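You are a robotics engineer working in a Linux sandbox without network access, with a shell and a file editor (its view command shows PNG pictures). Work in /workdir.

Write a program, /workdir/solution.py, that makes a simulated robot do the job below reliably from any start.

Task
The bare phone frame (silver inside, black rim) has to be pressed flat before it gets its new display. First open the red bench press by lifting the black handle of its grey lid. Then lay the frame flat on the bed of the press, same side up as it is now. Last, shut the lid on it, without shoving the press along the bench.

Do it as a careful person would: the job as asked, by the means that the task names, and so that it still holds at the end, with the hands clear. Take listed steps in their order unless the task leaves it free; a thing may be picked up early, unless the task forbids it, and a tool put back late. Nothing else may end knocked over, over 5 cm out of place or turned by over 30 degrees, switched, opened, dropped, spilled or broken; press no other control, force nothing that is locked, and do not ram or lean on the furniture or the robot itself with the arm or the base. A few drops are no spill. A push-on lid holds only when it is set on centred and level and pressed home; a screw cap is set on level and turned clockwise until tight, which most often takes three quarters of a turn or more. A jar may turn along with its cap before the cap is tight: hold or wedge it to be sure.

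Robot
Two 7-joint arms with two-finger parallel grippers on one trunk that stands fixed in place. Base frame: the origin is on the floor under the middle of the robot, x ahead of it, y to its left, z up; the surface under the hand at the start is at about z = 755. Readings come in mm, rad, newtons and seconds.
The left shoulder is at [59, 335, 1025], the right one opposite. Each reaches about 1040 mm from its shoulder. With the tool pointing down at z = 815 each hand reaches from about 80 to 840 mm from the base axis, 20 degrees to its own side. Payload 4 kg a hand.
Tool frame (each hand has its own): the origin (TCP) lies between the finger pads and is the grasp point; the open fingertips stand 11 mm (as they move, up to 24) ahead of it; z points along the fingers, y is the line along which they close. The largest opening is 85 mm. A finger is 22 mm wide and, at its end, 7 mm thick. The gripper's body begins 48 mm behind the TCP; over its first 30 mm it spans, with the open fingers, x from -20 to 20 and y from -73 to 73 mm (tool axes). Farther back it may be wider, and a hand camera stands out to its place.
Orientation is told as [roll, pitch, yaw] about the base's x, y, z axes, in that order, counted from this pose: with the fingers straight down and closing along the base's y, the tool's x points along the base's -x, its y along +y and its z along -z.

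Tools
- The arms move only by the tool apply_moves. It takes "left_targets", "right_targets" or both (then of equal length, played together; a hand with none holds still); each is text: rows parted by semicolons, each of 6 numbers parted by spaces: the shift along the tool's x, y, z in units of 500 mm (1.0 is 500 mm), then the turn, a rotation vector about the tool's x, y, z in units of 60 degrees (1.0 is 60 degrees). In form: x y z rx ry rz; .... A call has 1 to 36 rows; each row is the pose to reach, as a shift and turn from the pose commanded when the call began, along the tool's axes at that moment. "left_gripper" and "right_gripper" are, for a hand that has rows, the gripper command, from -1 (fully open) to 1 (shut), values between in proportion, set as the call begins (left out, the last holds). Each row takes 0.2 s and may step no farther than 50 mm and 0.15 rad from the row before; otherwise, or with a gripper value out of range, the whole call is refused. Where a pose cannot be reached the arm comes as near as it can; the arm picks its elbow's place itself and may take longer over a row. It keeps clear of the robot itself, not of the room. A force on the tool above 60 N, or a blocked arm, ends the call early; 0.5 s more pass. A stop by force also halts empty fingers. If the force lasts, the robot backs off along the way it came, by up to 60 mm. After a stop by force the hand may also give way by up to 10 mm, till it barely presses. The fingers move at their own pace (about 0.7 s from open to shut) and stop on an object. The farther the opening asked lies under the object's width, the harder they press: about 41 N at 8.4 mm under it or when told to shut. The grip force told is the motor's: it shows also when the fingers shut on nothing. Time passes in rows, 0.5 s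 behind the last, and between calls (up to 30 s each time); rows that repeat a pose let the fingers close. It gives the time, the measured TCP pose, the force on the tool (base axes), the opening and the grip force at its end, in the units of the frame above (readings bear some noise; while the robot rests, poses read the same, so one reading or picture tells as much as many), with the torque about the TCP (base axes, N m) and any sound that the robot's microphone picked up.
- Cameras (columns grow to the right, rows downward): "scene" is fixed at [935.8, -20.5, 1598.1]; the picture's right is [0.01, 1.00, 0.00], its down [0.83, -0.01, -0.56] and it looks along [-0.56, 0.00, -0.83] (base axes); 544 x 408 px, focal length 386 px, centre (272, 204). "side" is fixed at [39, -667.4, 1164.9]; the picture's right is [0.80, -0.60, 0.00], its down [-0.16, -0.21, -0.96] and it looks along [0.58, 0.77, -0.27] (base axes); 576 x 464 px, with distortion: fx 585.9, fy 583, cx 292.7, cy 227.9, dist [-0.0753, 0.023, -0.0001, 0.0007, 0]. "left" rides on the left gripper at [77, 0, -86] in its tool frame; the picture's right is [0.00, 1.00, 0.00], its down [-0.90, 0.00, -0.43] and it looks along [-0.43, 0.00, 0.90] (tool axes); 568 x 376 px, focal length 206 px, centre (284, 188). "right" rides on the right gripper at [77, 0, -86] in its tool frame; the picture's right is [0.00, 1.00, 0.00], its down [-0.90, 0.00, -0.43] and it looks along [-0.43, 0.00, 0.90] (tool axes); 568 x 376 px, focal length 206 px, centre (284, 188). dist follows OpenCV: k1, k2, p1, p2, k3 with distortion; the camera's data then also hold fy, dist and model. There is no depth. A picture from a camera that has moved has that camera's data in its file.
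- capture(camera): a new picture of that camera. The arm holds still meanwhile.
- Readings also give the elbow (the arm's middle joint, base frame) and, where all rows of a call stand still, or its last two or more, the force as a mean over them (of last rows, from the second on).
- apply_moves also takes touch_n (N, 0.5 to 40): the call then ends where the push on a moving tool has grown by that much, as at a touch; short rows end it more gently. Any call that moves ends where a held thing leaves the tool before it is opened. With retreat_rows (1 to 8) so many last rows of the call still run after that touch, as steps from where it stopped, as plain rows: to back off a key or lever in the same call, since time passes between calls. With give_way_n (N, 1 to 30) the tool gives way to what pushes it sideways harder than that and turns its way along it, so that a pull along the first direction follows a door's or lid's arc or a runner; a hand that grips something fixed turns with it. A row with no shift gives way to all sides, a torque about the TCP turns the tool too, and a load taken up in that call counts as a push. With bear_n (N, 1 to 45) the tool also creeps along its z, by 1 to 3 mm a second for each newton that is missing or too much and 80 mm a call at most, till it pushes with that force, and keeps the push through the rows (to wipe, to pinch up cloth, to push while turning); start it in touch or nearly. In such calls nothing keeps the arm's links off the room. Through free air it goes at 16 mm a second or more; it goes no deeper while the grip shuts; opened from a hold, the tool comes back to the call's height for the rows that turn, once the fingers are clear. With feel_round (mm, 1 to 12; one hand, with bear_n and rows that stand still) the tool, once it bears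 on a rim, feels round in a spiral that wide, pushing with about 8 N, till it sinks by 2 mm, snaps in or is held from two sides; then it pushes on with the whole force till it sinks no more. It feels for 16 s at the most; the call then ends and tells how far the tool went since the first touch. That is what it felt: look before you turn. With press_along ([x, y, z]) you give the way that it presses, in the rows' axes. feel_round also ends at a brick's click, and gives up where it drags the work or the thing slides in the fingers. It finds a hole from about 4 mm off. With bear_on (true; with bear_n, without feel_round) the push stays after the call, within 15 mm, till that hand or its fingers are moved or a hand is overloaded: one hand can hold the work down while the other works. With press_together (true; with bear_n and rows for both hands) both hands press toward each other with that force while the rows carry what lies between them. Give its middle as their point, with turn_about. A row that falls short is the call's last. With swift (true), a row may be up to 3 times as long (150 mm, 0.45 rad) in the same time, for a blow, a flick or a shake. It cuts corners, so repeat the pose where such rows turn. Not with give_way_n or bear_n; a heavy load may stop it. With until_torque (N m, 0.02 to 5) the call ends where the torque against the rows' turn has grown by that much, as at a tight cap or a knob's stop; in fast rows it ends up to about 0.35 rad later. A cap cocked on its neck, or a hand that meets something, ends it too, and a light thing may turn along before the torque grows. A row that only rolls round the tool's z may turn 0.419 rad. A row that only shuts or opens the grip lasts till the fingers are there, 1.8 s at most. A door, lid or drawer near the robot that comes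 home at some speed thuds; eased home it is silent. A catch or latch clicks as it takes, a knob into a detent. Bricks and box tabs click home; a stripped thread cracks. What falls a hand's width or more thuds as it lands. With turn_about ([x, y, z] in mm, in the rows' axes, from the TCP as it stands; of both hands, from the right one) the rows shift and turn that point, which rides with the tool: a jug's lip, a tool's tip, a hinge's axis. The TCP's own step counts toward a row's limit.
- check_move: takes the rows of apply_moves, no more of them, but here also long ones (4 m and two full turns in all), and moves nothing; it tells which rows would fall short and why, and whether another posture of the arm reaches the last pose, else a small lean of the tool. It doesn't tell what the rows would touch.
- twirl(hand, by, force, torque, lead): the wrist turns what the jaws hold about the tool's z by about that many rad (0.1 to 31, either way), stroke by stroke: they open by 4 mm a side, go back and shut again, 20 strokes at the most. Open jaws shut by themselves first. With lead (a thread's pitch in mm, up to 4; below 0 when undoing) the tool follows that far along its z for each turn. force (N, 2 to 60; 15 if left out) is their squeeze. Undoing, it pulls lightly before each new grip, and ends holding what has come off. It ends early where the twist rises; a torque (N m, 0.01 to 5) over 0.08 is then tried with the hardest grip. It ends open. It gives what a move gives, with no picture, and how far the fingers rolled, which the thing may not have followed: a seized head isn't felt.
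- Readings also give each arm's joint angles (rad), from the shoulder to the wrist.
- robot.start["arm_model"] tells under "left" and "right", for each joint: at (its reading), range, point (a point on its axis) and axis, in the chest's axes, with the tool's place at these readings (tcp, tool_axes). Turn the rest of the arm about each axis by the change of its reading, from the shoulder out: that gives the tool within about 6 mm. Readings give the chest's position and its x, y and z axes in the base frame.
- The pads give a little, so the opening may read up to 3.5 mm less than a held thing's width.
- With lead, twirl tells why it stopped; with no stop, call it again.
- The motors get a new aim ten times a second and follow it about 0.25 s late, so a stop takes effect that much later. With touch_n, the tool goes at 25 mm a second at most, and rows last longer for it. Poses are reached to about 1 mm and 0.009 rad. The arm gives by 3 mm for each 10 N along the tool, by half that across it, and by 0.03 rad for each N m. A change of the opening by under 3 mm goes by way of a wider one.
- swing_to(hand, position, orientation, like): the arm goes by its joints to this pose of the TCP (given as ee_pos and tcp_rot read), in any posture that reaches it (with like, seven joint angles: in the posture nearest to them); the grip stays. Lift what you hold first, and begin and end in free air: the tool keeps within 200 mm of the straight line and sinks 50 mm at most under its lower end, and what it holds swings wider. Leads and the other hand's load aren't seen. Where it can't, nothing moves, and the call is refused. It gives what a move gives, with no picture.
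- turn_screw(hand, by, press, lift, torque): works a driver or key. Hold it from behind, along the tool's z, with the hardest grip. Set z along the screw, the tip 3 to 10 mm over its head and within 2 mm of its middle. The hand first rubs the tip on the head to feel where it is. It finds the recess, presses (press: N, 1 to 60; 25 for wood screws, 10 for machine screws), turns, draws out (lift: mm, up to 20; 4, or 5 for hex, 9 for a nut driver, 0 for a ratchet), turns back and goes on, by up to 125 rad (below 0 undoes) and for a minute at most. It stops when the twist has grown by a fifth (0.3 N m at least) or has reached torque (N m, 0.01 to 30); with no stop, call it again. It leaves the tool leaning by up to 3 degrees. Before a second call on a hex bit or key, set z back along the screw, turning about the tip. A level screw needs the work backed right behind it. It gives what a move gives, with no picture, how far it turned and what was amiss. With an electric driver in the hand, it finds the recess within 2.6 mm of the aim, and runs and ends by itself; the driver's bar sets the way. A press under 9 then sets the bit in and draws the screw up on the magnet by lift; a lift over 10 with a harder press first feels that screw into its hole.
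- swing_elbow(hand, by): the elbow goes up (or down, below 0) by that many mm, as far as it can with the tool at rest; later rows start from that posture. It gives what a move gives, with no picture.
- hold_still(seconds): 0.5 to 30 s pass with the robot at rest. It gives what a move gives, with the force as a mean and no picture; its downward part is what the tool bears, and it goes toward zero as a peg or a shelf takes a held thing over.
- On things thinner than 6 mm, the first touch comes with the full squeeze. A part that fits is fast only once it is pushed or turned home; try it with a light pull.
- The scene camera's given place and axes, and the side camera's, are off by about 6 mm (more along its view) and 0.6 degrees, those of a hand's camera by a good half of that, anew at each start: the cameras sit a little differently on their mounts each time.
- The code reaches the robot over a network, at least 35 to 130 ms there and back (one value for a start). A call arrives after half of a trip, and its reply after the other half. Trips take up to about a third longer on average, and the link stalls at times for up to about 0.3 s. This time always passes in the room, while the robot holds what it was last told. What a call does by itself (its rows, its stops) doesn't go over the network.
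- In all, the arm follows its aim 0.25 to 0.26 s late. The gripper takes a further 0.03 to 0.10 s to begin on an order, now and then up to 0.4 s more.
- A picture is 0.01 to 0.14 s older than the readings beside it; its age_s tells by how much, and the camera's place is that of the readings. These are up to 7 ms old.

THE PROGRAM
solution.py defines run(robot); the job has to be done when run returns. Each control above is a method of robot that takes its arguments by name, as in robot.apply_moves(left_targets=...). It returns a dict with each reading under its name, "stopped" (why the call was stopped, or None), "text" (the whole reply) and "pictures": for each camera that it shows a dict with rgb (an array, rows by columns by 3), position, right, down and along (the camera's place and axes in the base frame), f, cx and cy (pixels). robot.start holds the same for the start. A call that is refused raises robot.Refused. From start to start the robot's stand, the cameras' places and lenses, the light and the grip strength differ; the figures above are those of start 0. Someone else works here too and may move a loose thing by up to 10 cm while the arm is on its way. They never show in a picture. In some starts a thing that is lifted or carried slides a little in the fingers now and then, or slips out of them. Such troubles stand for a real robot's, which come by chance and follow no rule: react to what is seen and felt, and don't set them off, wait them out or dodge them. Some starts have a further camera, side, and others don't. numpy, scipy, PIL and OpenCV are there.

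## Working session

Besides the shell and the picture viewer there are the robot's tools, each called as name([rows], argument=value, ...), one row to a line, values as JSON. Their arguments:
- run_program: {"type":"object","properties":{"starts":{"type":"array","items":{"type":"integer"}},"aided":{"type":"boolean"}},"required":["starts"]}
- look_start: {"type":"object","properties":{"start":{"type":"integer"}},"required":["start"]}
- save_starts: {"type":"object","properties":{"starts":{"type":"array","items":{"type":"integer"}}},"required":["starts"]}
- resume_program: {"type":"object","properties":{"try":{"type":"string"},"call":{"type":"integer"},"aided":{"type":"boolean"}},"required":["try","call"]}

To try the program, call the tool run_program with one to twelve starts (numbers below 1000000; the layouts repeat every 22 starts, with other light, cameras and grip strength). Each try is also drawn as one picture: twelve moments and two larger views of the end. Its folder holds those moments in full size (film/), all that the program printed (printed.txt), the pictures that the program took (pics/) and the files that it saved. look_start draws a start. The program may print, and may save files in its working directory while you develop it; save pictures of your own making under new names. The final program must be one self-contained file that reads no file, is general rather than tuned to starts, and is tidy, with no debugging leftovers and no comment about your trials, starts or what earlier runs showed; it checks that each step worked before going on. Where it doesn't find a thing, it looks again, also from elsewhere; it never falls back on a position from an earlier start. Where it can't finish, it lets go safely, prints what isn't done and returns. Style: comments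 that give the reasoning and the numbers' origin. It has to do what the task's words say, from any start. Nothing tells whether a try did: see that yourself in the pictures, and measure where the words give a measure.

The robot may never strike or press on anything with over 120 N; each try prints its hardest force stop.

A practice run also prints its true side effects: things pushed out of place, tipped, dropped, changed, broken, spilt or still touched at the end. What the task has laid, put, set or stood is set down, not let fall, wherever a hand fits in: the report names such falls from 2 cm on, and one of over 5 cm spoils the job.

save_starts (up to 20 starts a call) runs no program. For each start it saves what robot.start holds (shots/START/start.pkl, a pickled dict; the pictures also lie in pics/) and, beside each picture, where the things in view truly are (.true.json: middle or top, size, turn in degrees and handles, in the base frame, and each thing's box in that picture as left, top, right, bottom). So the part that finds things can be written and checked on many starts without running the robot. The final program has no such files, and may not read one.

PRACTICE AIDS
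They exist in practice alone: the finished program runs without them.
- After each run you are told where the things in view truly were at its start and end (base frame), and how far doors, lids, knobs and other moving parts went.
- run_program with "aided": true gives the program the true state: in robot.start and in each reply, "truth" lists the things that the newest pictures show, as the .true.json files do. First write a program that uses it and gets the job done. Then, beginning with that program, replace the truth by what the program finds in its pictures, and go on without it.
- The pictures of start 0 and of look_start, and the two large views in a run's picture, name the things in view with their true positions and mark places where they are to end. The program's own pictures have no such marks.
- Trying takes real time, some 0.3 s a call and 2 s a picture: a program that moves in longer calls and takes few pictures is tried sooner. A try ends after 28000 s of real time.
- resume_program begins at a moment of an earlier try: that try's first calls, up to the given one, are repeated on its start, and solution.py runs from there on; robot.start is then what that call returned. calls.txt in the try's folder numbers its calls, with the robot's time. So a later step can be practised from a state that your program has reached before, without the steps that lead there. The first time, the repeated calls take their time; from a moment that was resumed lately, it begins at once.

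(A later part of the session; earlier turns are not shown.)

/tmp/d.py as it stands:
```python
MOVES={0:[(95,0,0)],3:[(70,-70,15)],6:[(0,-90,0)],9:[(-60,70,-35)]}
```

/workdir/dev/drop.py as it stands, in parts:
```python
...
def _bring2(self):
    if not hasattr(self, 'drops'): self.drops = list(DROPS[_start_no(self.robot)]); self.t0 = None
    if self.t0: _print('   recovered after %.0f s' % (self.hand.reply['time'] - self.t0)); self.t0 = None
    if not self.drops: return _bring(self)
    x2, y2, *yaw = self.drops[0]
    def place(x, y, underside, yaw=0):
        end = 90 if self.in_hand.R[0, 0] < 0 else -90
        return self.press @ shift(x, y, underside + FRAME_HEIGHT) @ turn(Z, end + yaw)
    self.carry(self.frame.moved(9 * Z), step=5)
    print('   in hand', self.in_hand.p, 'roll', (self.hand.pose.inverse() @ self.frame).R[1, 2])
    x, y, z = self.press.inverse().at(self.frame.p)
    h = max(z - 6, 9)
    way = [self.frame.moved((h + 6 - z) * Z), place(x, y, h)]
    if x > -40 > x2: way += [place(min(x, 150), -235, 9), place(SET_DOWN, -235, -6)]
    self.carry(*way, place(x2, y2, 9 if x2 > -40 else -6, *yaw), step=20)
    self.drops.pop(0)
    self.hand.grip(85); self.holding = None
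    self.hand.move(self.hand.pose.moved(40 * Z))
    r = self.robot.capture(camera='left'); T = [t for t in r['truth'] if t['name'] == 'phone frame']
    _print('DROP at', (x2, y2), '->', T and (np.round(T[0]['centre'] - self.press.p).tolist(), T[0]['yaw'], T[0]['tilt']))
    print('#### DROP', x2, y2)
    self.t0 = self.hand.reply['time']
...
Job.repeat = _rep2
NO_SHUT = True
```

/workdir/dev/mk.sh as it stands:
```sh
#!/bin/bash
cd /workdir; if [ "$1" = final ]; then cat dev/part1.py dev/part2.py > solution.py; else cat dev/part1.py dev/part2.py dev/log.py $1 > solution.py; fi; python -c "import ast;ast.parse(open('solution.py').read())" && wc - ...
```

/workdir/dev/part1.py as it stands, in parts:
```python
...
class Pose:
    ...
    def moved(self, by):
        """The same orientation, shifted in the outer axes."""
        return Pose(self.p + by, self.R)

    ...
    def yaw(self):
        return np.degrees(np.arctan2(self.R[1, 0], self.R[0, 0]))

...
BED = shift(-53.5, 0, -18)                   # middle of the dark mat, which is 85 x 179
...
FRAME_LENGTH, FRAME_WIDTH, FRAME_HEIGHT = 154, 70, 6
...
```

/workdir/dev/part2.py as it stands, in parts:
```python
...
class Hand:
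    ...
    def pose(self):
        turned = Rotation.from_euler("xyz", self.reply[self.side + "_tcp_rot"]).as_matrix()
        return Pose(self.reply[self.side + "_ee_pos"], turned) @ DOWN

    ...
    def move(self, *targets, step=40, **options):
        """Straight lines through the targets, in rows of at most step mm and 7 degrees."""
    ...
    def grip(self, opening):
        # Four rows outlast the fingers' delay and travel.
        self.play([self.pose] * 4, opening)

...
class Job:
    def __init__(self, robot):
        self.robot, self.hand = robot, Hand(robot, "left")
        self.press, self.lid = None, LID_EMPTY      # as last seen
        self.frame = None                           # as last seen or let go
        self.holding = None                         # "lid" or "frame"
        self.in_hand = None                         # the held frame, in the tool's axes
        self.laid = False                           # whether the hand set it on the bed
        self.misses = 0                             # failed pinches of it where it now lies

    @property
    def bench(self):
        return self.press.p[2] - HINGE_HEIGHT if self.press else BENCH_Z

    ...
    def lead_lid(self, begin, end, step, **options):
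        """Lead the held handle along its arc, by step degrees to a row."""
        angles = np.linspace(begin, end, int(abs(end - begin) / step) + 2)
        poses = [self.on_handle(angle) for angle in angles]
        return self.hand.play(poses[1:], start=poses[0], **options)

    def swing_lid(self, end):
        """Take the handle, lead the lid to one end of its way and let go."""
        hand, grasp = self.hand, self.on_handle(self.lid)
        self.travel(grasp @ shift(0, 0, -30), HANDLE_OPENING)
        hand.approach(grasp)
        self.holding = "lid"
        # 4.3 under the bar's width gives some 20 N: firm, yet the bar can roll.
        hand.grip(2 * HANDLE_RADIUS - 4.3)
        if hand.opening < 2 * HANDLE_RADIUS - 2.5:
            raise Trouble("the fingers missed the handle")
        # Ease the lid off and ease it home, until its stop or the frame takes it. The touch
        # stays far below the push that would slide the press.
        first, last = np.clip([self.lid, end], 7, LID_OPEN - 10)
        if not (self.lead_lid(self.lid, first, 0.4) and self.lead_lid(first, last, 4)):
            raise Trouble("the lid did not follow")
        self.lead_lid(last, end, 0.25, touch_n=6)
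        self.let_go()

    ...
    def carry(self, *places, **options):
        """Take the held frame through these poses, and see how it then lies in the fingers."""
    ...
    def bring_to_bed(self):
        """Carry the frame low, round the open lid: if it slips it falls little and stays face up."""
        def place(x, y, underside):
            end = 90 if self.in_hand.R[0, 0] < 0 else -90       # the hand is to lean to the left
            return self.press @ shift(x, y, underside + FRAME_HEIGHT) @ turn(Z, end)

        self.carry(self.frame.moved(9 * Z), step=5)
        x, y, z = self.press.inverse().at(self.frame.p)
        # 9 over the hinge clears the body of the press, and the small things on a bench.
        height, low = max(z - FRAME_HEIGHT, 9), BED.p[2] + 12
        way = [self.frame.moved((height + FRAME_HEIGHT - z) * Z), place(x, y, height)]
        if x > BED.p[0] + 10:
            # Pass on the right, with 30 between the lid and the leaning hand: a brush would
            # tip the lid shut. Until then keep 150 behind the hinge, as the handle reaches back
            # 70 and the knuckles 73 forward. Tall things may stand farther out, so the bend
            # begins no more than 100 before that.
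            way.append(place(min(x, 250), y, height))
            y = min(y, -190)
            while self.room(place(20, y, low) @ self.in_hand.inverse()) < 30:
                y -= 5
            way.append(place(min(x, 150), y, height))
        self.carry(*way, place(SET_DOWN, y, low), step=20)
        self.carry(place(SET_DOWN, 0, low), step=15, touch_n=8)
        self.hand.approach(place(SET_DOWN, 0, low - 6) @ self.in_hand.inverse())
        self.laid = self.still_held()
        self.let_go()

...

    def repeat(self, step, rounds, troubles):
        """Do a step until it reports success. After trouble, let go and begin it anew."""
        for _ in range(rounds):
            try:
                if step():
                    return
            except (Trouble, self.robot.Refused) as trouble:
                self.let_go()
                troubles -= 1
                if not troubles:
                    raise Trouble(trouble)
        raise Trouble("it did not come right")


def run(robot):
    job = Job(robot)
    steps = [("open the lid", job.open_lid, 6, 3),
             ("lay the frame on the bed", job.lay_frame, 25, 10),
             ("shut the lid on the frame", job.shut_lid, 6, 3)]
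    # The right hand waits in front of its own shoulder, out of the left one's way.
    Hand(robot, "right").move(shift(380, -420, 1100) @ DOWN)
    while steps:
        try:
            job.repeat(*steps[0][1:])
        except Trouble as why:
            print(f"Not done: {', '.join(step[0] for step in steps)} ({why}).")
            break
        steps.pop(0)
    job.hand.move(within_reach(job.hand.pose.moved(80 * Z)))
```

run_program(starts=[0,3,6,9], aided=true)

```text
start 0: the program ran to its end; ended at 294 s after 140 calls; force stops 0; side effects: none; picture: runs/013_start0/film.png
truly, at the start (base frame, mm): press lid middle [420.0, 10.0, 790.0], turned to -4.0 degrees (shut 0.0, open 110.0); phone frame middle [745.0, 20.0, 795.0], turned 90.0 degrees; press bed top [414.0, 10.0, 774.0], turned 90.0 degrees; bonding press middle [413.0, 10.0, 777.0], turned -90.0 degrees; steel tweezers middle [573.0, 110.0, 763.0], turned 86.0 degrees; tweezer arm middle [576.0, 99.0, 763.0], turned to -0.0 degrees (shut 0.0, open 4.0); blue glue brush middle [555.0, -19.0, 763.0], turned 92.0 degrees; glue tin middle [575.0, -235.0, 769.0], turned -90.0 degrees; steel screw dish middle [577.0, -150.0, 768.0], turned 90.0 degrees; spray head middle [801.0, -205.0, 884.0], turned 128.0 degrees; spray trigger middle [815.0, -222.0, 952.0], turned to -0.0 degrees (shut 0.0, open 22.0)
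truly, at the end (base frame, mm): press lid middle [419.0, 10.0, 793.0], turned to -0.3 degrees (shut 0.0, open 110.0); phone frame middle [414.0, 10.0, 778.0], turned 90.0 degrees; press bed top [414.0, 10.0, 774.0], turned 90.0 degrees; bonding press middle [413.0, 10.0, 777.0], turned -90.0 degrees; steel tweezers middle [573.0, 110.0, 763.0], turned 86.0 degrees; tweezer arm middle [576.0, 99.0, 763.0], turned to -0.0 degrees (shut 0.0, open 4.0); blue glue brush middle [555.0, -19.0, 763.0], turned 92.0 degrees; steel screw dish middle [577.0, -150.0, 768.0], turned 90.0 degrees; wireless charging pad middle [580.0, -550.0, 770.0], turned -90.0 degrees; laptop lid middle [779.0, 67.0, 788.0], turned to -0.0 degrees (shut 0.0, open 130.0); grey laptop middle [779.0, 67.0, 771.0], turned 85.0 degrees; glue tin middle [575.0, -235.0, 769.0], turned -90.0 degrees; small black battery middle [717.0, -150.0, 762.0], turned 82.0 degrees; spray head middle [801.0, -205.0, 884.0], turned 128.0 degrees; test button middle [550.0, -660.0, 775.0], slid to -0.0 (shut 0.0, open 2.0)
truly, parts that move: press lid turns from 0 (shut) to 110 (open) degrees: -4 at the start, -4 to 110 on the way, -0.3 at the end; tweezer arm turns from 0 (shut) to 4 (open) degrees: -0 at the start, -0 to -0 on the way, -0 at the end; spray trigger turns from 0 (shut) to 22 (open) degrees: -0 at the start, -0 to -0 on the way, -0 at the end; test button slides from 0 (shut) to 2 (open) mm: -0 at the start, -0 to -0 on the way, -0 at the end; laptop lid turns from 0 (shut) to 130 (open) degrees: -0 at the start, -0 to -0 on the way, -0 at the end; new phone display flex cable turns from 0 (shut) to 170 (open) degrees: -0 at the start, -0 to -0 on the way, -0 at the end
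MOVED (95, 0, 0) -> ([371.0, 10.0, 3.0], 90.0, 0)
   drag: roll -1 misses 0
   drag: roll -0 misses 0
!!! TROUBLE the frame slipped out or met something

start 3: the program ran to its end; ended at 219 s after 101 calls; force stops 0; side effects: none; picture: runs/013_start3/film.png
truly, at the start (base frame, mm): press lid middle [420.0, 10.0, 790.0], turned to -4.0 degrees (shut 0.0, open 110.0); phone frame middle [745.0, 20.0, 795.0], turned 90.0 degrees; press bed top [414.0, 10.0, 774.0], turned 90.0 degrees; glue tin middle [575.0, -235.0, 769.0], turned -90.0 degrees; steel screw dish middle [577.0, -150.0, 768.0], turned 90.0 degrees; spray head middle [801.0, -205.0, 884.0], turned 128.0 degrees; blue glue brush middle [555.0, -19.0, 763.0], turned 92.0 degrees; tape roll middle [712.0, -205.0, 770.0], turned 90.0 degrees; bonding press middle [413.0, 10.0, 777.0], turned -90.0 degrees; small black battery middle [717.0, -150.0, 762.0], turned 82.0 degrees; glass cleaner bottle middle [790.0, -190.0, 856.0], turned 128.0 degrees; steel tweezers middle [573.0, 110.0, 763.0], turned 86.0 degrees; tweezer arm middle [576.0, 99.0, 763.0], turned to -0.0 degrees (shut 0.0, open 4.0); white usb adapter middle [812.0, -240.0, 763.0], turned 90.0 degrees; yellow screen guard pack middle [847.0, -182.0, 761.0], turned 88.0 degrees; laptop lid middle [779.0, 67.0, 788.0], turned to -0.0 degrees (shut 0.0, open 130.0)
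truly, at the end (base frame, mm): press lid middle [419.0, 10.0, 793.0], turned to -0.3 degrees (shut 0.0, open 110.0); phone frame middle [414.0, 9.0, 778.0], turned 90.0 degrees; press bed top [414.0, 10.0, 774.0], turned 90.0 degrees; bonding press middle [413.0, 10.0, 777.0], turned -90.0 degrees; steel tweezers middle [573.0, 110.0, 763.0], turned 86.0 degrees; tweezer arm middle [576.0, 99.0, 763.0], turned to -0.0 degrees (shut 0.0, open 4.0); blue glue brush middle [555.0, -19.0, 763.0], turned 92.0 degrees; steel screw dish middle [577.0, -150.0, 768.0], turned 90.0 degrees; wireless charging pad middle [580.0, -550.0, 770.0], turned -90.0 degrees; laptop lid middle [779.0, 67.0, 788.0], turned to -0.0 degrees (shut 0.0, open 130.0); grey laptop middle [779.0, 67.0, 771.0], turned 85.0 degrees; glue tin middle [575.0, -235.0, 769.0], turned -90.0 degrees; test button middle [550.0, -660.0, 775.0], slid to -0.0 (shut 0.0, open 2.0); small black battery middle [717.0, -150.0, 762.0], turned 82.0 degrees; spray head middle [801.0, -205.0, 884.0], turned 128.0 degrees
truly, parts that move: press lid turns from 0 (shut) to 110 (open) degrees: -4 at the start, -4 to 110 on the way, -0.3 at the end; tweezer arm turns from 0 (shut) to 4 (open) degrees: -0 at the start, -0 to -0 on the way, -0 at the end; laptop lid turns from 0 (shut) to 130 (open) degrees: -0 at the start, -0 to -0 on the way, -0 at the end; test button slides from 0 (shut) to 2 (open) mm: -0 at the start, -0 to -0 on the way, -0 at the end; top black phone side button slides from 0 (shut) to 1 (open) mm: -0 at the start, -0 to -0 on the way, -0 at the end; middle black phone side button slides from 0 (shut) to 1 (open) mm: -0 at the start, -0 to -0 on the way, -0 at the end
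MOVED (70, -70, 15) -> ([345.0, -55.0, 3.0], 103.0, 0)

start 6: the program ran to its end; ended at 313 s after 171 calls; force stops 0; side effects: none; picture: runs/013_start6/film.png
truly, at the start (base frame, mm): press lid middle [420.0, 10.0, 790.0], turned to -4.0 degrees (shut 0.0, open 110.0); phone frame middle [745.0, 21.0, 795.0], turned 90.0 degrees; press bed top [414.0, 10.0, 774.0], turned 90.0 degrees; steel screw dish middle [577.0, -150.0, 768.0], turned 90.0 degrees; glue tin middle [575.0, -235.0, 769.0], turned -90.0 degrees; spray head middle [801.0, -204.0, 884.0], turned 128.0 degrees; blue glue brush middle [555.0, -18.0, 763.0], turned 92.0 degrees; spray trigger middle [815.0, -222.0, 952.0], turned to -0.0 degrees (shut 0.0, open 22.0); tape roll middle [712.0, -205.0, 770.0], turned 90.0 degrees; bonding press middle [413.0, 10.0, 777.0], turned -90.0 degrees; small black battery middle [717.0, -150.0, 762.0], turned 82.0 degrees; glass cleaner bottle middle [790.0, -190.0, 856.0], turned 128.0 degrees; steel tweezers middle [573.0, 110.0, 763.0], turned 86.0 degrees; tweezer arm middle [576.0, 99.0, 763.0], turned to -0.0 degrees (shut 0.0, open 4.0); white usb adapter middle [812.0, -240.0, 763.0], turned 90.0 degrees; yellow screen guard pack middle [847.0, -182.0, 761.0], turned 88.0 degrees
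truly, at the end (base frame, mm): press lid middle [419.0, 10.0, 793.0], turned to -0.3 degrees (shut 0.0, open 110.0); phone frame middle [415.0, 11.0, 778.0], turned 90.0 degrees; press bed top [414.0, 10.0, 774.0], turned 90.0 degrees; bonding press middle [413.0, 10.0, 777.0], turned -90.0 degrees; steel tweezers middle [573.0, 110.0, 763.0], turned 86.0 degrees; tweezer arm middle [576.0, 99.0, 763.0], turned to -0.0 degrees (shut 0.0, open 4.0); blue glue brush middle [555.0, -18.0, 763.0], turned 92.0 degrees; steel screw dish middle [577.0, -150.0, 768.0], turned 90.0 degrees; wireless charging pad middle [580.0, -550.0, 770.0], turned -90.0 degrees; laptop lid middle [779.0, 68.0, 788.0], turned to -0.0 degrees (shut 0.0, open 130.0); grey laptop middle [779.0, 68.0, 771.0], turned 85.0 degrees; glue tin middle [575.0, -235.0, 769.0], turned -90.0 degrees; small black battery middle [717.0, -150.0, 762.0], turned 82.0 degrees; test button middle [550.0, -660.0, 775.0], slid to -0.0 (shut 0.0, open 2.0); spray head middle [801.0, -204.0, 884.0], turned 128.0 degrees
truly, parts that move: press lid turns from 0 (shut) to 110 (open) degrees: -4 at the start, -4 to 110 on the way, -0.3 at the end; spray trigger turns from 0 (shut) to 22 (open) degrees: -0 at the start, -0 to -0 on the way, -0 at the end; tweezer arm turns from 0 (shut) to 4 (open) degrees: -0 at the start, -0 to -0 on the way, -0 at the end; laptop lid turns from 0 (shut) to 130 (open) degrees: -0 at the start, -0 to -0 on the way, -0 at the end; new phone display flex cable turns from 0 (shut) to 170 (open) degrees: -0 at the start, -0 to -0 on the way, -0 at the end; test button slides from 0 (shut) to 2 (open) mm: -0 at the start, -0 to -0 on the way, -0 at the end
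MOVED (0, -90, 0) -> ([276.0, -75.0, 3.0], 90.0, 0)
!!! TROUBLE the frame slipped out or met something
!!! TROUBLE the frame slipped out or met something
!!! TROUBLE the frame slipped out or met something
!!! TROUBLE the frame slipped out or met something

start 9: the program ran to its end; ended at 213 s after 101 calls; force stops 0; side effects: none; picture: runs/013_start9/film.png
truly, at the start (base frame, mm): press lid middle [420.0, 10.0, 790.0], turned to -4.0 degrees (shut 0.0, open 110.0); phone frame middle [745.0, 20.0, 795.0], turned 90.0 degrees; press bed top [414.0, 10.0, 774.0], turned 90.0 degrees; steel tweezers middle [573.0, 110.0, 763.0], turned 86.0 degrees; tweezer arm middle [576.0, 99.0, 763.0], turned to -0.0 degrees (shut 0.0, open 4.0); bonding press middle [413.0, 10.0, 777.0], turned -90.0 degrees; blue glue brush middle [555.0, -19.0, 763.0], turned 92.0 degrees; steel screw dish middle [577.0, -150.0, 768.0], turned 90.0 degrees; glue tin middle [575.0, -235.0, 769.0], turned -90.0 degrees; laptop lid middle [779.0, 67.0, 788.0], turned to -0.0 degrees (shut 0.0, open 130.0); spray head middle [801.0, -205.0, 884.0], turned 128.0 degrees; grey laptop middle [779.0, 67.0, 771.0], turned 85.0 degrees; plain paper sheet middle [808.0, 163.0, 761.0]; spray trigger middle [815.0, -222.0, 952.0], turned to -0.0 degrees (shut 0.0, open 22.0); tape roll middle [712.0, -205.0, 770.0], turned 90.0 degrees; ruled sheet middle [824.0, 156.0, 760.0]
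truly, at the end (base frame, mm): press lid middle [419.0, 10.0, 793.0], turned to -0.3 degrees (shut 0.0, open 110.0); phone frame middle [413.0, 9.0, 778.0], turned 90.0 degrees; press bed top [414.0, 10.0, 774.0], turned 90.0 degrees; bonding press middle [413.0, 10.0, 777.0], turned -90.0 degrees; steel tweezers middle [573.0, 110.0, 763.0], turned 86.0 degrees; tweezer arm middle [576.0, 99.0, 763.0], turned to -0.0 degrees (shut 0.0, open 4.0); blue glue brush middle [555.0, -19.0, 763.0], turned 92.0 degrees; steel screw dish middle [577.0, -150.0, 768.0], turned 90.0 degrees; wireless charging pad middle [580.0, -550.0, 770.0], turned -90.0 degrees; laptop lid middle [779.0, 67.0, 788.0], turned to -0.0 degrees (shut 0.0, open 130.0); grey laptop middle [779.0, 67.0, 771.0], turned 85.0 degrees; glue tin middle [575.0, -235.0, 769.0], turned -90.0 degrees; test button middle [550.0, -660.0, 775.0], slid to -0.0 (shut 0.0, open 2.0); small black battery middle [717.0, -150.0, 762.0], turned 82.0 degrees; spray head middle [801.0, -205.0, 884.0], turned 128.0 degrees
truly, parts that move: press lid turns from 0 (shut) to 110 (open) degrees: -4 at the start, -4 to 110 on the way, -0.3 at the end; tweezer arm turns from 0 (shut) to 4 (open) degrees: -0 at the start, -0 to -0 on the way, -0 at the end; laptop lid turns from 0 (shut) to 130 (open) degrees: -0 at the start, -0 to -0 on the way, -0 at the end; spray trigger turns from 0 (shut) to 22 (open) degrees: -0 at the start, -0 to -0 on the way, -0 at the end; test button slides from 0 (shut) to 2 (open) mm: -0 at the start, -0 to -0 on the way, -0 at the end; new phone display flex cable turns from 0 (shut) to 170 (open) degrees: -0 at the start, -0 to -0 on the way, -0 at the end
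MOVED (-60, 70, -35) -> ([221.0, 75.0, 3.0], 70.0, 0)
```

```bash
cd /workdir; grep -E "carry|TROUBLE|grip<pick|MOVED|TRUE.*find_frame|find_frame.*TRUE|heard" runs/013_start6/log.txt | sed -E 's/q\[[^]]*\]//; s/\| \(\[467.*//' | cut -c1-200; echo; grep -E "carry|TROUBLE|grip<pick|MOVED|drag|heard" runs/013_start0/log.txt | sed -E 's/q\[[^]]*\]//; s/\| \(\[467.*//' | cut -c1-200; grep -h heard runs/013_start{3,9}/log.txt | sed -E 's/q\[[^]]*\]//' | cut -c1-200
```

```text
  36.1 lead_lid<swing_lid<open_lid                  n29 [385.1   9.3 842.7] rot[-16.   0.  90.] F[-4. -2. -7.] w9.6 g26   ['heard: thud']
   pic v07 left look<look_from<wide_views<places<find_frame< TRUE ([745.0, 21.0, 795.0], 90.0, 0) 
   pic v08 left look<look_from<find_frame<lay_frame TRUE ([745.0, 21.0, 795.0], 90.0, 0) 
#### MOVED
   pic v12 left look<look_from<find_frame<lay_frame TRUE ([744.0, -65.0, 795.0], 90.0, 0) 
 114.5 grip<pick_up<_pick2<lay_frame                n4  [745.1 -61.7 812.4] rot[ 0. 45. 90.] F[ 0. -0. -0.] w70.5 g41   
 115.5 move<carry<bring_to_bed<lay_frame            n2  [745.4 -61.1 821.4] rot[ 0. 44. 90.] F[-0.  0. -1.] w70.5 g40   
   pic v15 left look<carry<bring_to_bed<lay_frame TRUE ([745.0, -64.0, 804.0], 90.0, 0) 
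 121.8 move<carry<bring_to_bed<lay_frame            n28 [ 422.7 -264.8  808.7] rot[-1. 44. 90.] F[-1. -1.  0.] w0.0 g16  STOP:row 28 (left hand): the held thing left the tool; the commanded pose is no
!!! TROUBLE the frame slipped out or met something
   pic v17 left look<look_from<find_frame<lay_frame TRUE ([453.0, -269.0, 758.0], 94.0, 0) 
 143.5 grip<pick_up<_pick2<lay_frame                n4  [ 454.1 -268.4  775.8] rot[ 1. 35. 94.] F[ 1.  0. -0.] w70.0 g41   
 144.5 move<carry<bring_to_bed<lay_frame            n2  [ 455.1 -267.9  785.6] rot[ 1. 35. 94.] F[-0.  1. -1.] w70.0 g41   
   pic v20 left look<carry<bring_to_bed<lay_frame TRUE ([455.0, -268.0, 768.0], 94.0, 0) 
 146.4 move<carry<bring_to_bed<lay_frame            n9  [ 454.1 -268.8  823.2] rot[ 0. 35. 90.] F[ 2. -0. -1.] w0.2 g22  STOP:row 6 (left hand): the held thing left the tool; the commanded pose is now
!!! TROUBLE the frame slipped out or met something
   pic v22 left look<look_from<find_frame<lay_frame TRUE ([475.0, -271.0, 758.0], 88.0, 0) 
 169.8 grip<pick_up<_pick2<lay_frame                n4  [ 475.6 -270.4  776.1] rot[ 1. 35. 89.] F[-1. -1. -0.] w70.3 g41   
 170.8 move<carry<bring_to_bed<lay_frame            n2  [ 476.5 -270.2  785.1] rot[ 1. 35. 89.] F[-0.  0. -1.] w70.3 g39   
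   pic v25 left look<carry<bring_to_bed<lay_frame TRUE ([476.0, -272.0, 768.0], 88.0, 0) 
 174.6 move<carry<bring_to_bed<lay_frame            n10 [ 388.  -270.1  806. ] rot[-0. 34. 90.] F[0. 0. 0.] w0.1 g33  STOP:row 10 (left hand): the held thing left the tool; the commanded pose is now t
!!! TROUBLE the frame slipped out or met something
   pic v27 left look<look_from<find_frame<lay_frame TRUE ([404.0, -273.0, 758.0], 90.0, 0) 
 196.6 grip<pick_up<_pick2<lay_frame                n4  [ 405.1 -272.8  776.3] rot[ 1. 35. 91.] F[0. 0. 0.] w70.4 g41   
 197.6 move<carry<bring_to_bed<lay_frame            n2  [ 405.  -272.8  785.1] rot[ 1. 35. 91.] F[-0. -0. -1.] w70.4 g40   
   pic v30 left look<carry<bring_to_bed<lay_frame TRUE ([405.0, -274.0, 767.0], 91.0, 0) 
 199.4 move<carry<bring_to_bed<lay_frame            n5  [ 387.6 -273.   807.7] rot[ 0. 35. 90.] F[-0. -0. -1.] w70.4 g40   
   pic v31 left look<carry<bring_to_bed<lay_frame TRUE ([387.0, -274.0, 789.0], 90.0, 0) 
 207.3 move<carry<bring_to_bed<lay_frame            n19 [ 389.9 -100.9  807.9] rot[ 0. 35. 90.] F[-1.  0. -0.] w0.0 g33  STOP:row 12 (left hand): the held thing left the tool; the commanded pose is no
!!! TROUBLE the frame slipped out or met something
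   pic v33 left look<look_from<find_frame<lay_frame TRUE ([389.0, -120.0, 771.0], 90.0, 9) 
 229.0 grip<pick_up<_pick2<lay_frame                n4  [ 390.9 -121.4  783.8] rot[ 0. 26. 90.] F[-0.  0. -0.] w70.4 g41   
 230.0 move<carry<bring_to_bed<lay_frame            n2  [ 390.8 -121.2  792.6] rot[ 0. 26. 90.] F[ 0. -1. -1.] w70.4 g41   
   pic v36 left look<carry<bring_to_bed<lay_frame TRUE ([391.0, -119.0, 780.0], 91.0, 9) 
 231.9 move<carry<bring_to_bed<lay_frame            n5  [ 389.5 -120.   803.6] rot[ 1. 35. 90.] F[-0.  0.  0.] w70.4 g41   
   pic v37 left look<carry<bring_to_bed<lay_frame TRUE ([389.0, -120.0, 791.0], 90.0, 0) 
 238.2 move<carry<bring_to_bed<lay_frame            n9  [386.8  11.  803. ] rot[ 1. 35. 90.] F[-0.  1.  0.] w70.4 g40   
   pic v38 left look<carry<bring_to_bed<lay_frame TRUE ([387.0, 11.0, 790.0], 90.0, 0) 
   pic v40 left look<look_from<find_frame<lay_frame TRUE ([390.0, 10.0, 778.0], 90.0, 0) 
   pic v42 left look<look_from<find_frame<lay_frame TRUE ([415.0, 11.0, 778.0], 90.0, 0) 

#### MOVED
 107.8 move<travel<travel<drag<_drag2<lay_frame     n2  [758.6  90.1 933.8] rot[ 0. 35. 90.] F[-0.  1. -0.] w85.4 g0   
 110.4 move<travel<travel<drag<_drag2<lay_frame     n10 [834.7  20.1 935.7] rot[  0.  30. 158.] F[1. 0. 0.] w0.0 g29   
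 114.7 move<approach<travel<travel<drag<_drag2      n10 [834.5  19.  844.5] rot[ -0.  30. 158.] F[-0.  0.  0.] w0.0 g29   
 117.5 move<drag<_drag2<lay_frame                   n15 [834.8  18.6 821.3] rot[ -0.  30. 158.] F[ 0. -0.  1.] w0.0 g30  STOP:row 11 (left hand): the force on the tool changed by as much as was asked;
 121.5 move<drag<_drag2<lay_frame                   n17 [788.5  37.  821. ] rot[ -0.  30. 158.] F[0. 1. 3.] w0.0 g31   
 132.2 move<travel<travel<drag<_drag2<lay_frame     n2  [759.7 103.7 934.3] rot[ 0. 35. 90.] F[-0. -0.  1.] w85.2 g0   
 135.6 move<travel<travel<drag<_drag2<lay_frame     n10 [799.2  33.9 934.9] rot[ -0.  30. 158.] F[0. 0. 1.] w0.3 g33   
 140.6 move<approach<travel<travel<drag<_drag2      n9  [799.3  32.7 845.1] rot[  0.  30. 158.] F[-0. -0. -0.] w0.3 g33   
 143.2 move<drag<_drag2<lay_frame                   n15 [799.9  32.8 821.2] rot[  0.  30. 158.] F[-0. -0.  1.] w0.3 g30  STOP:row 10 (left hand): the force on the tool changed by as much as was asked;
 147.2 move<drag<_drag2<lay_frame                   n17 [753.9  51.1 821.1] rot[  0.  31. 158.] F[1. 0. 3.] w0.3 g31   
 169.2 grip<pick_up<_pick2<lay_frame                n4  [768.7  49.7 812.3] rot[-0. 45. 89.] F[ 0. -1. -0.] w70.3 g40   
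 170.2 move<carry<bring_to_bed<lay_frame            n2  [768.9  49.4 820.8] rot[-0. 45. 89.] F[-0.  0. -1.] w70.3 g40   
   pic v19 left look<carry<bring_to_bed<lay_frame TRUE ([769.0, 45.0, 804.0], 90.0, 0) 
 178.4 move<carry<bring_to_bed<lay_frame            n34 [ 387.8 -267.5  809.7] rot[-0. 45. 89.] F[-0. -0. -0.] w0.1 g16  STOP:row 34 (left hand): the held thing left the tool; the commanded pose is no
!!! TROUBLE the frame slipped out or met something
 203.4 grip<pick_up<_pick2<lay_frame                n4  [ 381.3 -273.4  775.6] rot[ 0. 35. 89.] F[ 0. -0. -0.] w70.3 g40   
 204.5 move<carry<bring_to_bed<lay_frame            n2  [ 381.  -273.1  785.4] rot[ 0. 35. 89.] F[ 0. -1.  0.] w70.3 g41   
   pic v24 left look<carry<bring_to_bed<lay_frame TRUE ([381.0, -274.0, 768.0], 89.0, 0) 
 206.2 move<carry<bring_to_bed<lay_frame            n4  [ 387.2 -272.1  807.9] rot[ 0. 36. 90.] F[ 0. -1. -0.] w70.3 g41   
   pic v25 left look<carry<bring_to_bed<lay_frame TRUE ([388.0, -273.0, 790.0], 90.0, 0) 
 218.7 move<carry<bring_to_bed<lay_frame            n19 [387.4  11.9 807. ] rot[-0. 36. 89.] F[ 0. -0. -0.] w70.3 g40   
   pic v26 left look<carry<bring_to_bed<lay_frame TRUE ([387.0, 11.0, 789.0], 90.0, 1) 
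 284.2 lead_lid<swing_lid<shut_lid                  n36 [381.7   8.8 836.7] rot[-19.   0.  90.] F[ 1. -4.  4.] w9.9 g21   ['heard: thud']
  36.1 lead_lid<swing_lid<open_lid                  n28 [386.6  10.3 845.5] rot[-16.  -0.  90.] F[-6. -0. -6.] w9.9 g15   ['heard: thud']
 209.1 lead_lid<swing_lid<shut_lid                  n36 [382.5   9.3 835.3] rot[-19.   0.  90.] F[-4.  4.  0.] w9.6 g19   ['heard: thud']
 203.5 lead_lid<swing_lid<shut_lid                  n36 [382.   11.3 836.4] rot[-19.  -0.  90.] F[-1. -0.  2.] w9.6 g24   ['heard: thud']
```

```bash
cd /workdir; python - <<'E'
s=open('dev/part2.py').read()
def rep(a,b):
    global s
    assert s.count(a)==1,(a,s.count(a)); s=s.replace(a,b)
rep("self.lead_lid(self.lid, first, 0.4) and","self.lead_lid(self.lid, first, 1) and")
rep("self.lead_lid(last, end, 0.25, touch_n=6)","self.lead_lid(last, end, 0.5, touch_n=6)")
rep("self.carry(self.frame.moved(9 * Z), step=5)","self.carry(self.frame.moved(8 * Z), step=5)")
rep("""        # 9 over the hinge clears the body of the press, and the small things on a bench.
        height, low = max(z - FRAME_HEIGHT, 9), BED.p[2] + 12
""","""        # 5 over the hinge clears the body of the press, and the small things on a bench.
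        height, low = max(z - FRAME_HEIGHT, 5), BED.p[2] + 12
""")
rep("""        self.misses = 0                             # failed pinches of it where it now lies
""","""        self.misses = 0                             # failed pinches of it where it now lies
        self.setbacks = 0                           # troubles since the work last got further
""")
rep("""        self.misses = 0
        return True
""","""        self.misses = self.setbacks = 0
        return True
""")
rep('''    def repeat(self, step, rounds, troubles):
        """Do a step until it reports success. After trouble, let go and begin it anew."""
''','''    def repeat(self, step, rounds, patience):
        """Do a step until it reports success. After trouble, let go and begin it anew."""
        self.setbacks = 0
''')
rep('''                troubles -= 1
                if not troubles:
''','''                self.setbacks += 1
                if self.setbacks >= patience:
''')
rep("job.lay_frame, 25, 10)","job.lay_frame, 40, 8)")
open('dev/part2.py','w').write(s)
s=open('dev/drop.py').read()
rep("    self.drops.pop(0)\n","    self.drops.pop(0)\n    if len(yaw) > 1: self.hand.move(self.hand.pose.moved(-15 * Z), step=3, touch_n=3); self.laid = True\n")
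rep("-6, *yaw), step=20)","-6, *yaw[:1]), step=20)")
rep("NO_SHUT = True","NO_SHUT = False")
rep("self.hand.grip(85); self.holding = None","self.hand.grip(85 if x2 > -40 or y2 < -130 else 77); self.holding = None")
open('dev/drop.py','w').write(s)
E
echo "DROPS={1:[(10,-235),(-78,-80),(-78,-45),(-78,14,0,1)],2:[(150,-235,20),(-78,-160,25),(-90,-100,-15),(-78,-20,6,1)],4:[(60,-235),(-78,-100),(-105,-60),(-100,0),(-86,-8,-8,1)]}" > /tmp/d.py; cat dev/ids.py /tmp/d.py dev/drop.py > /tmp/x.py; dev/mk.sh /tmp/x.py; grep -n "yaw" dev/drop.py
```

```text
992 solution.py
11:    x2, y2, *yaw = self.drops[0]
12:    def place(x, y, underside, yaw=0):
14:        return self.press @ shift(x, y, underside + FRAME_HEIGHT) @ turn(Z, end + yaw)
21:    self.carry(*way, place(x2, y2, 9 if x2 > -40 else -6, *yaw[:1]), step=20)
23:    if len(yaw) > 1: self.hand.move(self.hand.pose.moved(-15 * Z), step=3, touch_n=3); self.laid = True
27:    _print('DROP at', (x2, y2), '->', T and (np.round(T[0]['centre'] - self.press.p).tolist(), T[0]['yaw'], T[0]['tilt']))
```

run_program(starts=[1,2,4], aided=true)

```text
start 1: the program ran to its end; ended at 262 s after 155 calls; force stops 0; side effects: none; picture: runs/014_start1/film.png
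truly, at the start (base frame, mm): press lid middle [370.0, -40.0, 790.0], turned to -4.0 degrees (shut 0.0, open 110.0); phone frame middle [695.0, -29.0, 795.0], turned 90.0 degrees; press bed top [364.0, -40.0, 774.0], turned 90.0 degrees; spray head middle [751.0, -254.0, 884.0], turned 128.0 degrees; glue tin middle [525.0, -285.0, 769.0], turned -90.0 degrees; steel screw dish middle [527.0, -200.0, 768.0], turned 90.0 degrees; spray trigger middle [765.0, -272.0, 952.0], turned to -0.0 degrees (shut 0.0, open 22.0); steel tweezers middle [523.0, 60.0, 763.0], turned 86.0 degrees; tweezer arm middle [526.0, 49.0, 763.0], turned to -0.0 degrees (shut 0.0, open 4.0); tape roll middle [662.0, -255.0, 770.0], turned 90.0 degrees; glass cleaner bottle middle [740.0, -240.0, 856.0], turned 128.0 degrees; bonding press middle [363.0, -40.0, 777.0], turned -90.0 degrees; small black battery middle [667.0, -200.0, 762.0], turned 82.0 degrees; blue glue brush middle [505.0, -68.0, 763.0], turned 92.0 degrees; white usb adapter middle [762.0, -290.0, 763.0], turned 90.0 degrees; laptop lid middle [729.0, 18.0, 788.0], turned to -0.0 degrees (shut 0.0, open 130.0)
truly, at the end (base frame, mm): press lid middle [369.0, -40.0, 793.0], turned to -0.3 degrees (shut 0.0, open 110.0); phone frame middle [365.0, -39.0, 778.0], turned 90.0 degrees; press bed top [364.0, -40.0, 774.0], turned 90.0 degrees; bonding press middle [363.0, -40.0, 777.0], turned -90.0 degrees; steel tweezers middle [523.0, 60.0, 763.0], turned 86.0 degrees; tweezer arm middle [526.0, 49.0, 763.0], turned to -0.0 degrees (shut 0.0, open 4.0); blue glue brush middle [505.0, -68.0, 763.0], turned 92.0 degrees; steel screw dish middle [527.0, -200.0, 768.0], turned 90.0 degrees; glue tin middle [525.0,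 -285.0, 769.0], turned -90.0 degrees; wireless charging pad middle [530.0, -600.0, 770.0], turned -90.0 degrees; laptop lid middle [729.0, 18.0, 788.0], turned to -0.0 degrees (shut 0.0, open 130.0); grey laptop middle [729.0, 18.0, 771.0], turned 85.0 degrees; spray head middle [751.0, -254.0, 884.0], turned 128.0 degrees; spray trigger middle [765.0, -272.0, 952.0], turned to -0.0 degrees (shut 0.0, open 22.0); small black battery middle [667.0, -200.0, 762.0], turned 82.0 degrees; test button middle [500.0, -710.0, 775.0], slid to -0.0 (shut 0.0, open 2.0)
truly, parts that move: press lid turns from 0 (shut) to 110 (open) degrees: -4 at the start, -4 to 110 on the way, -0.3 at the end; spray trigger turns from 0 (shut) to 22 (open) degrees: -0 at the start, -0 to -0 on the way, -0 at the end; tweezer arm turns from 0 (shut) to 4 (open) degrees: -0 at the start, -0 to -0 on the way, -0 at the end; laptop lid turns from 0 (shut) to 130 (open) degrees: -0 at the start, -0 to -0 on the way, -0 at the end; test button slides from 0 (shut) to 2 (open) mm: -0 at the start, -0 to -0 on the way, -0 at the end
DROP at (10, -235) -> ([10.0, -233.0, -34.0], 90.0, 0)
   recovered after 23 s
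DROP at (-78, -80) -> ([-77.0, -81.0, -15.0], 90.0, 2)
   recovered after 21 s
DROP at (-78, -45) -> ([-79.0, -45.0, -14.0], 90.0, 2)
   recovered after 22 s
DROP at (-78, 14) -> ([-80.0, 13.0, -14.0], 90.0, 0)

start 2: the program ran to its end; ended at 1096 s after 522 calls; force stops 0; side effects: none; picture: runs/014_start2/film.png
truly, at the start (base frame, mm): press lid middle [370.0, 10.0, 790.0], turned to -4.0 degrees (shut 0.0, open 110.0); phone frame middle [695.0, 21.0, 795.0], turned 90.0 degrees; press bed top [364.0, 10.0, 774.0], turned 90.0 degrees; steel tweezers middle [523.0, 110.0, 763.0], turned 86.0 degrees; tweezer arm middle [526.0, 99.0, 763.0], turned to -0.0 degrees (shut 0.0, open 4.0); steel screw dish middle [527.0, -150.0, 768.0], turned 90.0 degrees; glue tin middle [525.0, -235.0, 769.0], turned -90.0 degrees; spray head middle [751.0, -204.0, 884.0], turned 128.0 degrees; blue glue brush middle [505.0, -18.0, 763.0], turned 92.0 degrees; bonding press middle [363.0, 10.0, 777.0], turned -90.0 degrees; spray trigger middle [765.0, -222.0, 952.0], turned to -0.0 degrees (shut 0.0, open 22.0); laptop lid middle [729.0, 68.0, 788.0], turned to -0.0 degrees (shut 0.0, open 130.0); grey laptop middle [729.0, 68.0, 771.0], turned 85.0 degrees; plain paper sheet middle [758.0, 164.0, 761.0]; tape roll middle [662.0, -205.0, 770.0], turned 90.0 degrees; small black battery middle [667.0, -150.0, 762.0], turned 82.0 degrees
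truly, at the end (base frame, mm): press lid middle [369.0, 10.0, 793.0], turned to -0.3 degrees (shut 0.0, open 110.0); phone frame middle [364.0, 9.0, 778.0], turned 90.0 degrees; press bed top [364.0, 10.0, 774.0], turned 90.0 degrees; bonding press middle [363.0, 10.0, 777.0], turned -90.0 degrees; steel tweezers middle [523.0, 110.0, 763.0], turned 86.0 degrees; tweezer arm middle [526.0, 99.0, 763.0], turned to -0.0 degrees (shut 0.0, open 4.0); blue glue brush middle [505.0, -18.0, 763.0], turned 92.0 degrees; steel screw dish middle [527.0, -150.0, 768.0], turned 90.0 degrees; wireless charging pad middle [530.0, -550.0, 770.0], turned -90.0 degrees; glue tin middle [525.0, -235.0, 769.0], turned -90.0 degrees; laptop lid middle [729.0, 68.0, 788.0], turned to -0.0 degrees (shut 0.0, open 130.0); grey laptop middle [729.0, 68.0, 771.0], turned 85.0 degrees; test button middle [500.0, -660.0, 775.0], slid to -0.0 (shut 0.0, open 2.0); small black battery middle [667.0, -150.0, 762.0], turned 82.0 degrees; spray head middle [751.0, -204.0, 884.0], turned 128.0 degrees
truly, parts that move: press lid turns from 0 (shut) to 110 (open) degrees: -4 at the start, -4 to 110 on the way, -0.3 at the end; tweezer arm turns from 0 (shut) to 4 (open) degrees: -0 at the start, -0 to -0 on the way, -0 at the end; spray trigger turns from 0 (shut) to 22 (open) degrees: -0 at the start, -0 to -0 on the way, -0 at the end; laptop lid turns from 0 (shut) to 130 (open) degrees: -0 at the start, -0 to -0 on the way, -0 at the end; test button slides from 0 (shut) to 2 (open) mm: -0 at the start, -0 to -0 on the way, -0 at the end; new phone display flex cable turns from 0 (shut) to 170 (open) degrees: -0 at the start, -0 to -0 on the way, -0 at the end
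DROP at (150, -235) -> ([153.0, -235.0, -17.0], 109.0, 14)
   recovered after 23 s
DROP at (-78, -160) -> ([-77.0, -161.0, -23.0], 116.0, 8)
   recovered after 21 s
DROP at (-90, -100) -> ([-89.0, -99.0, -16.0], 74.0, 11)
   recovered after 20 s
DROP at (-78, -20) -> ([-76.0, -21.0, -14.0], 96.0, 1)

start 4: the program ran to its end; ended at 277 s after 177 calls; force stops 0; side effects: none; picture: runs/014_start4/film.png
truly, at the start (base frame, mm): press lid middle [370.0, -40.0, 790.0], turned to -4.0 degrees (shut 0.0, open 110.0); phone frame middle [695.0, -29.0, 795.0], turned 90.0 degrees; press bed top [364.0, -40.0, 774.0], turned 90.0 degrees; glue tin middle [525.0, -285.0, 769.0], turned -90.0 degrees; steel screw dish middle [527.0, -200.0, 768.0], turned 90.0 degrees; spray head middle [751.0, -254.0, 884.0], turned 128.0 degrees; steel tweezers middle [523.0, 60.0, 763.0], turned 86.0 degrees; tweezer arm middle [526.0, 49.0, 763.0], turned to -0.0 degrees (shut 0.0, open 4.0); spray trigger middle [765.0, -272.0, 952.0], turned to -0.0 degrees (shut 0.0, open 22.0); tape roll middle [662.0, -255.0, 770.0], turned 90.0 degrees; bonding press middle [363.0, -40.0, 777.0], turned -90.0 degrees; glass cleaner bottle middle [740.0, -240.0, 856.0], turned 128.0 degrees; blue glue brush middle [505.0, -68.0, 763.0], turned 92.0 degrees; small black battery middle [667.0, -200.0, 762.0], turned 82.0 degrees; wireless charging pad middle [530.0, -600.0, 770.0], turned -90.0 degrees; laptop lid middle [729.0, 18.0, 788.0], turned to -0.0 degrees (shut 0.0, open 130.0)
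truly, at the end (base frame, mm): press lid middle [369.0, -40.0, 793.0], turned to -0.3 degrees (shut 0.0, open 110.0); phone frame middle [363.0, -38.0, 778.0], turned 90.0 degrees; press bed top [364.0, -40.0, 774.0], turned 90.0 degrees; bonding press middle [363.0, -40.0, 777.0], turned -90.0 degrees; steel tweezers middle [523.0, 60.0, 763.0], turned 86.0 degrees; tweezer arm middle [526.0, 49.0, 763.0], turned to -0.0 degrees (shut 0.0, open 4.0); blue glue brush middle [505.0, -68.0, 763.0], turned 92.0 degrees; steel screw dish middle [527.0, -200.0, 768.0], turned 90.0 degrees; glue tin middle [525.0, -285.0, 769.0], turned -90.0 degrees; wireless charging pad middle [530.0, -600.0, 770.0], turned -90.0 degrees; laptop lid middle [729.0, 18.0, 788.0], turned to -0.0 degrees (shut 0.0, open 130.0); grey laptop middle [729.0, 18.0, 771.0], turned 85.0 degrees; spray head middle [751.0, -254.0, 884.0], turned 128.0 degrees; small black battery middle [667.0, -200.0, 762.0], turned 82.0 degrees; spray trigger middle [765.0, -272.0, 952.0], turned to -0.0 degrees (shut 0.0, open 22.0)
truly, parts that move: press lid turns from 0 (shut) to 110 (open) degrees: -4 at the start, -4 to 110 on the way, -0.3 at the end; tweezer arm turns from 0 (shut) to 4 (open) degrees: -0 at the start, -0 to -0 on the way, -0 at the end; spray trigger turns from 0 (shut) to 22 (open) degrees: -0 at the start, -0 to -0 on the way, -0 at the end; laptop lid turns from 0 (shut) to 130 (open) degrees: -0 at the start, -0 to -0 on the way, -0 at the end; new phone display flex cable turns from 0 (shut) to 170 (open) degrees: -0 at the start, -0 to -0 on the way, -0 at the end
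DROP at (60, -235) -> ([54.0, -239.0, -22.0], 94.0, 20)
   recovered after 21 s
DROP at (-78, -100) -> ([-79.0, -102.0, -17.0], 90.0, 11)
   recovered after 20 s
DROP at (-105, -60) -> ([-104.0, -61.0, -16.0], 90.0, 6)
   recovered after 19 s
DROP at (-100, 0) -> ([-100.0, -2.0, -14.0], 90.0, 6)
   recovered after 20 s
DROP at (-86, -8) -> ([-87.0, -9.0, -14.0], 82.0, 0)
```

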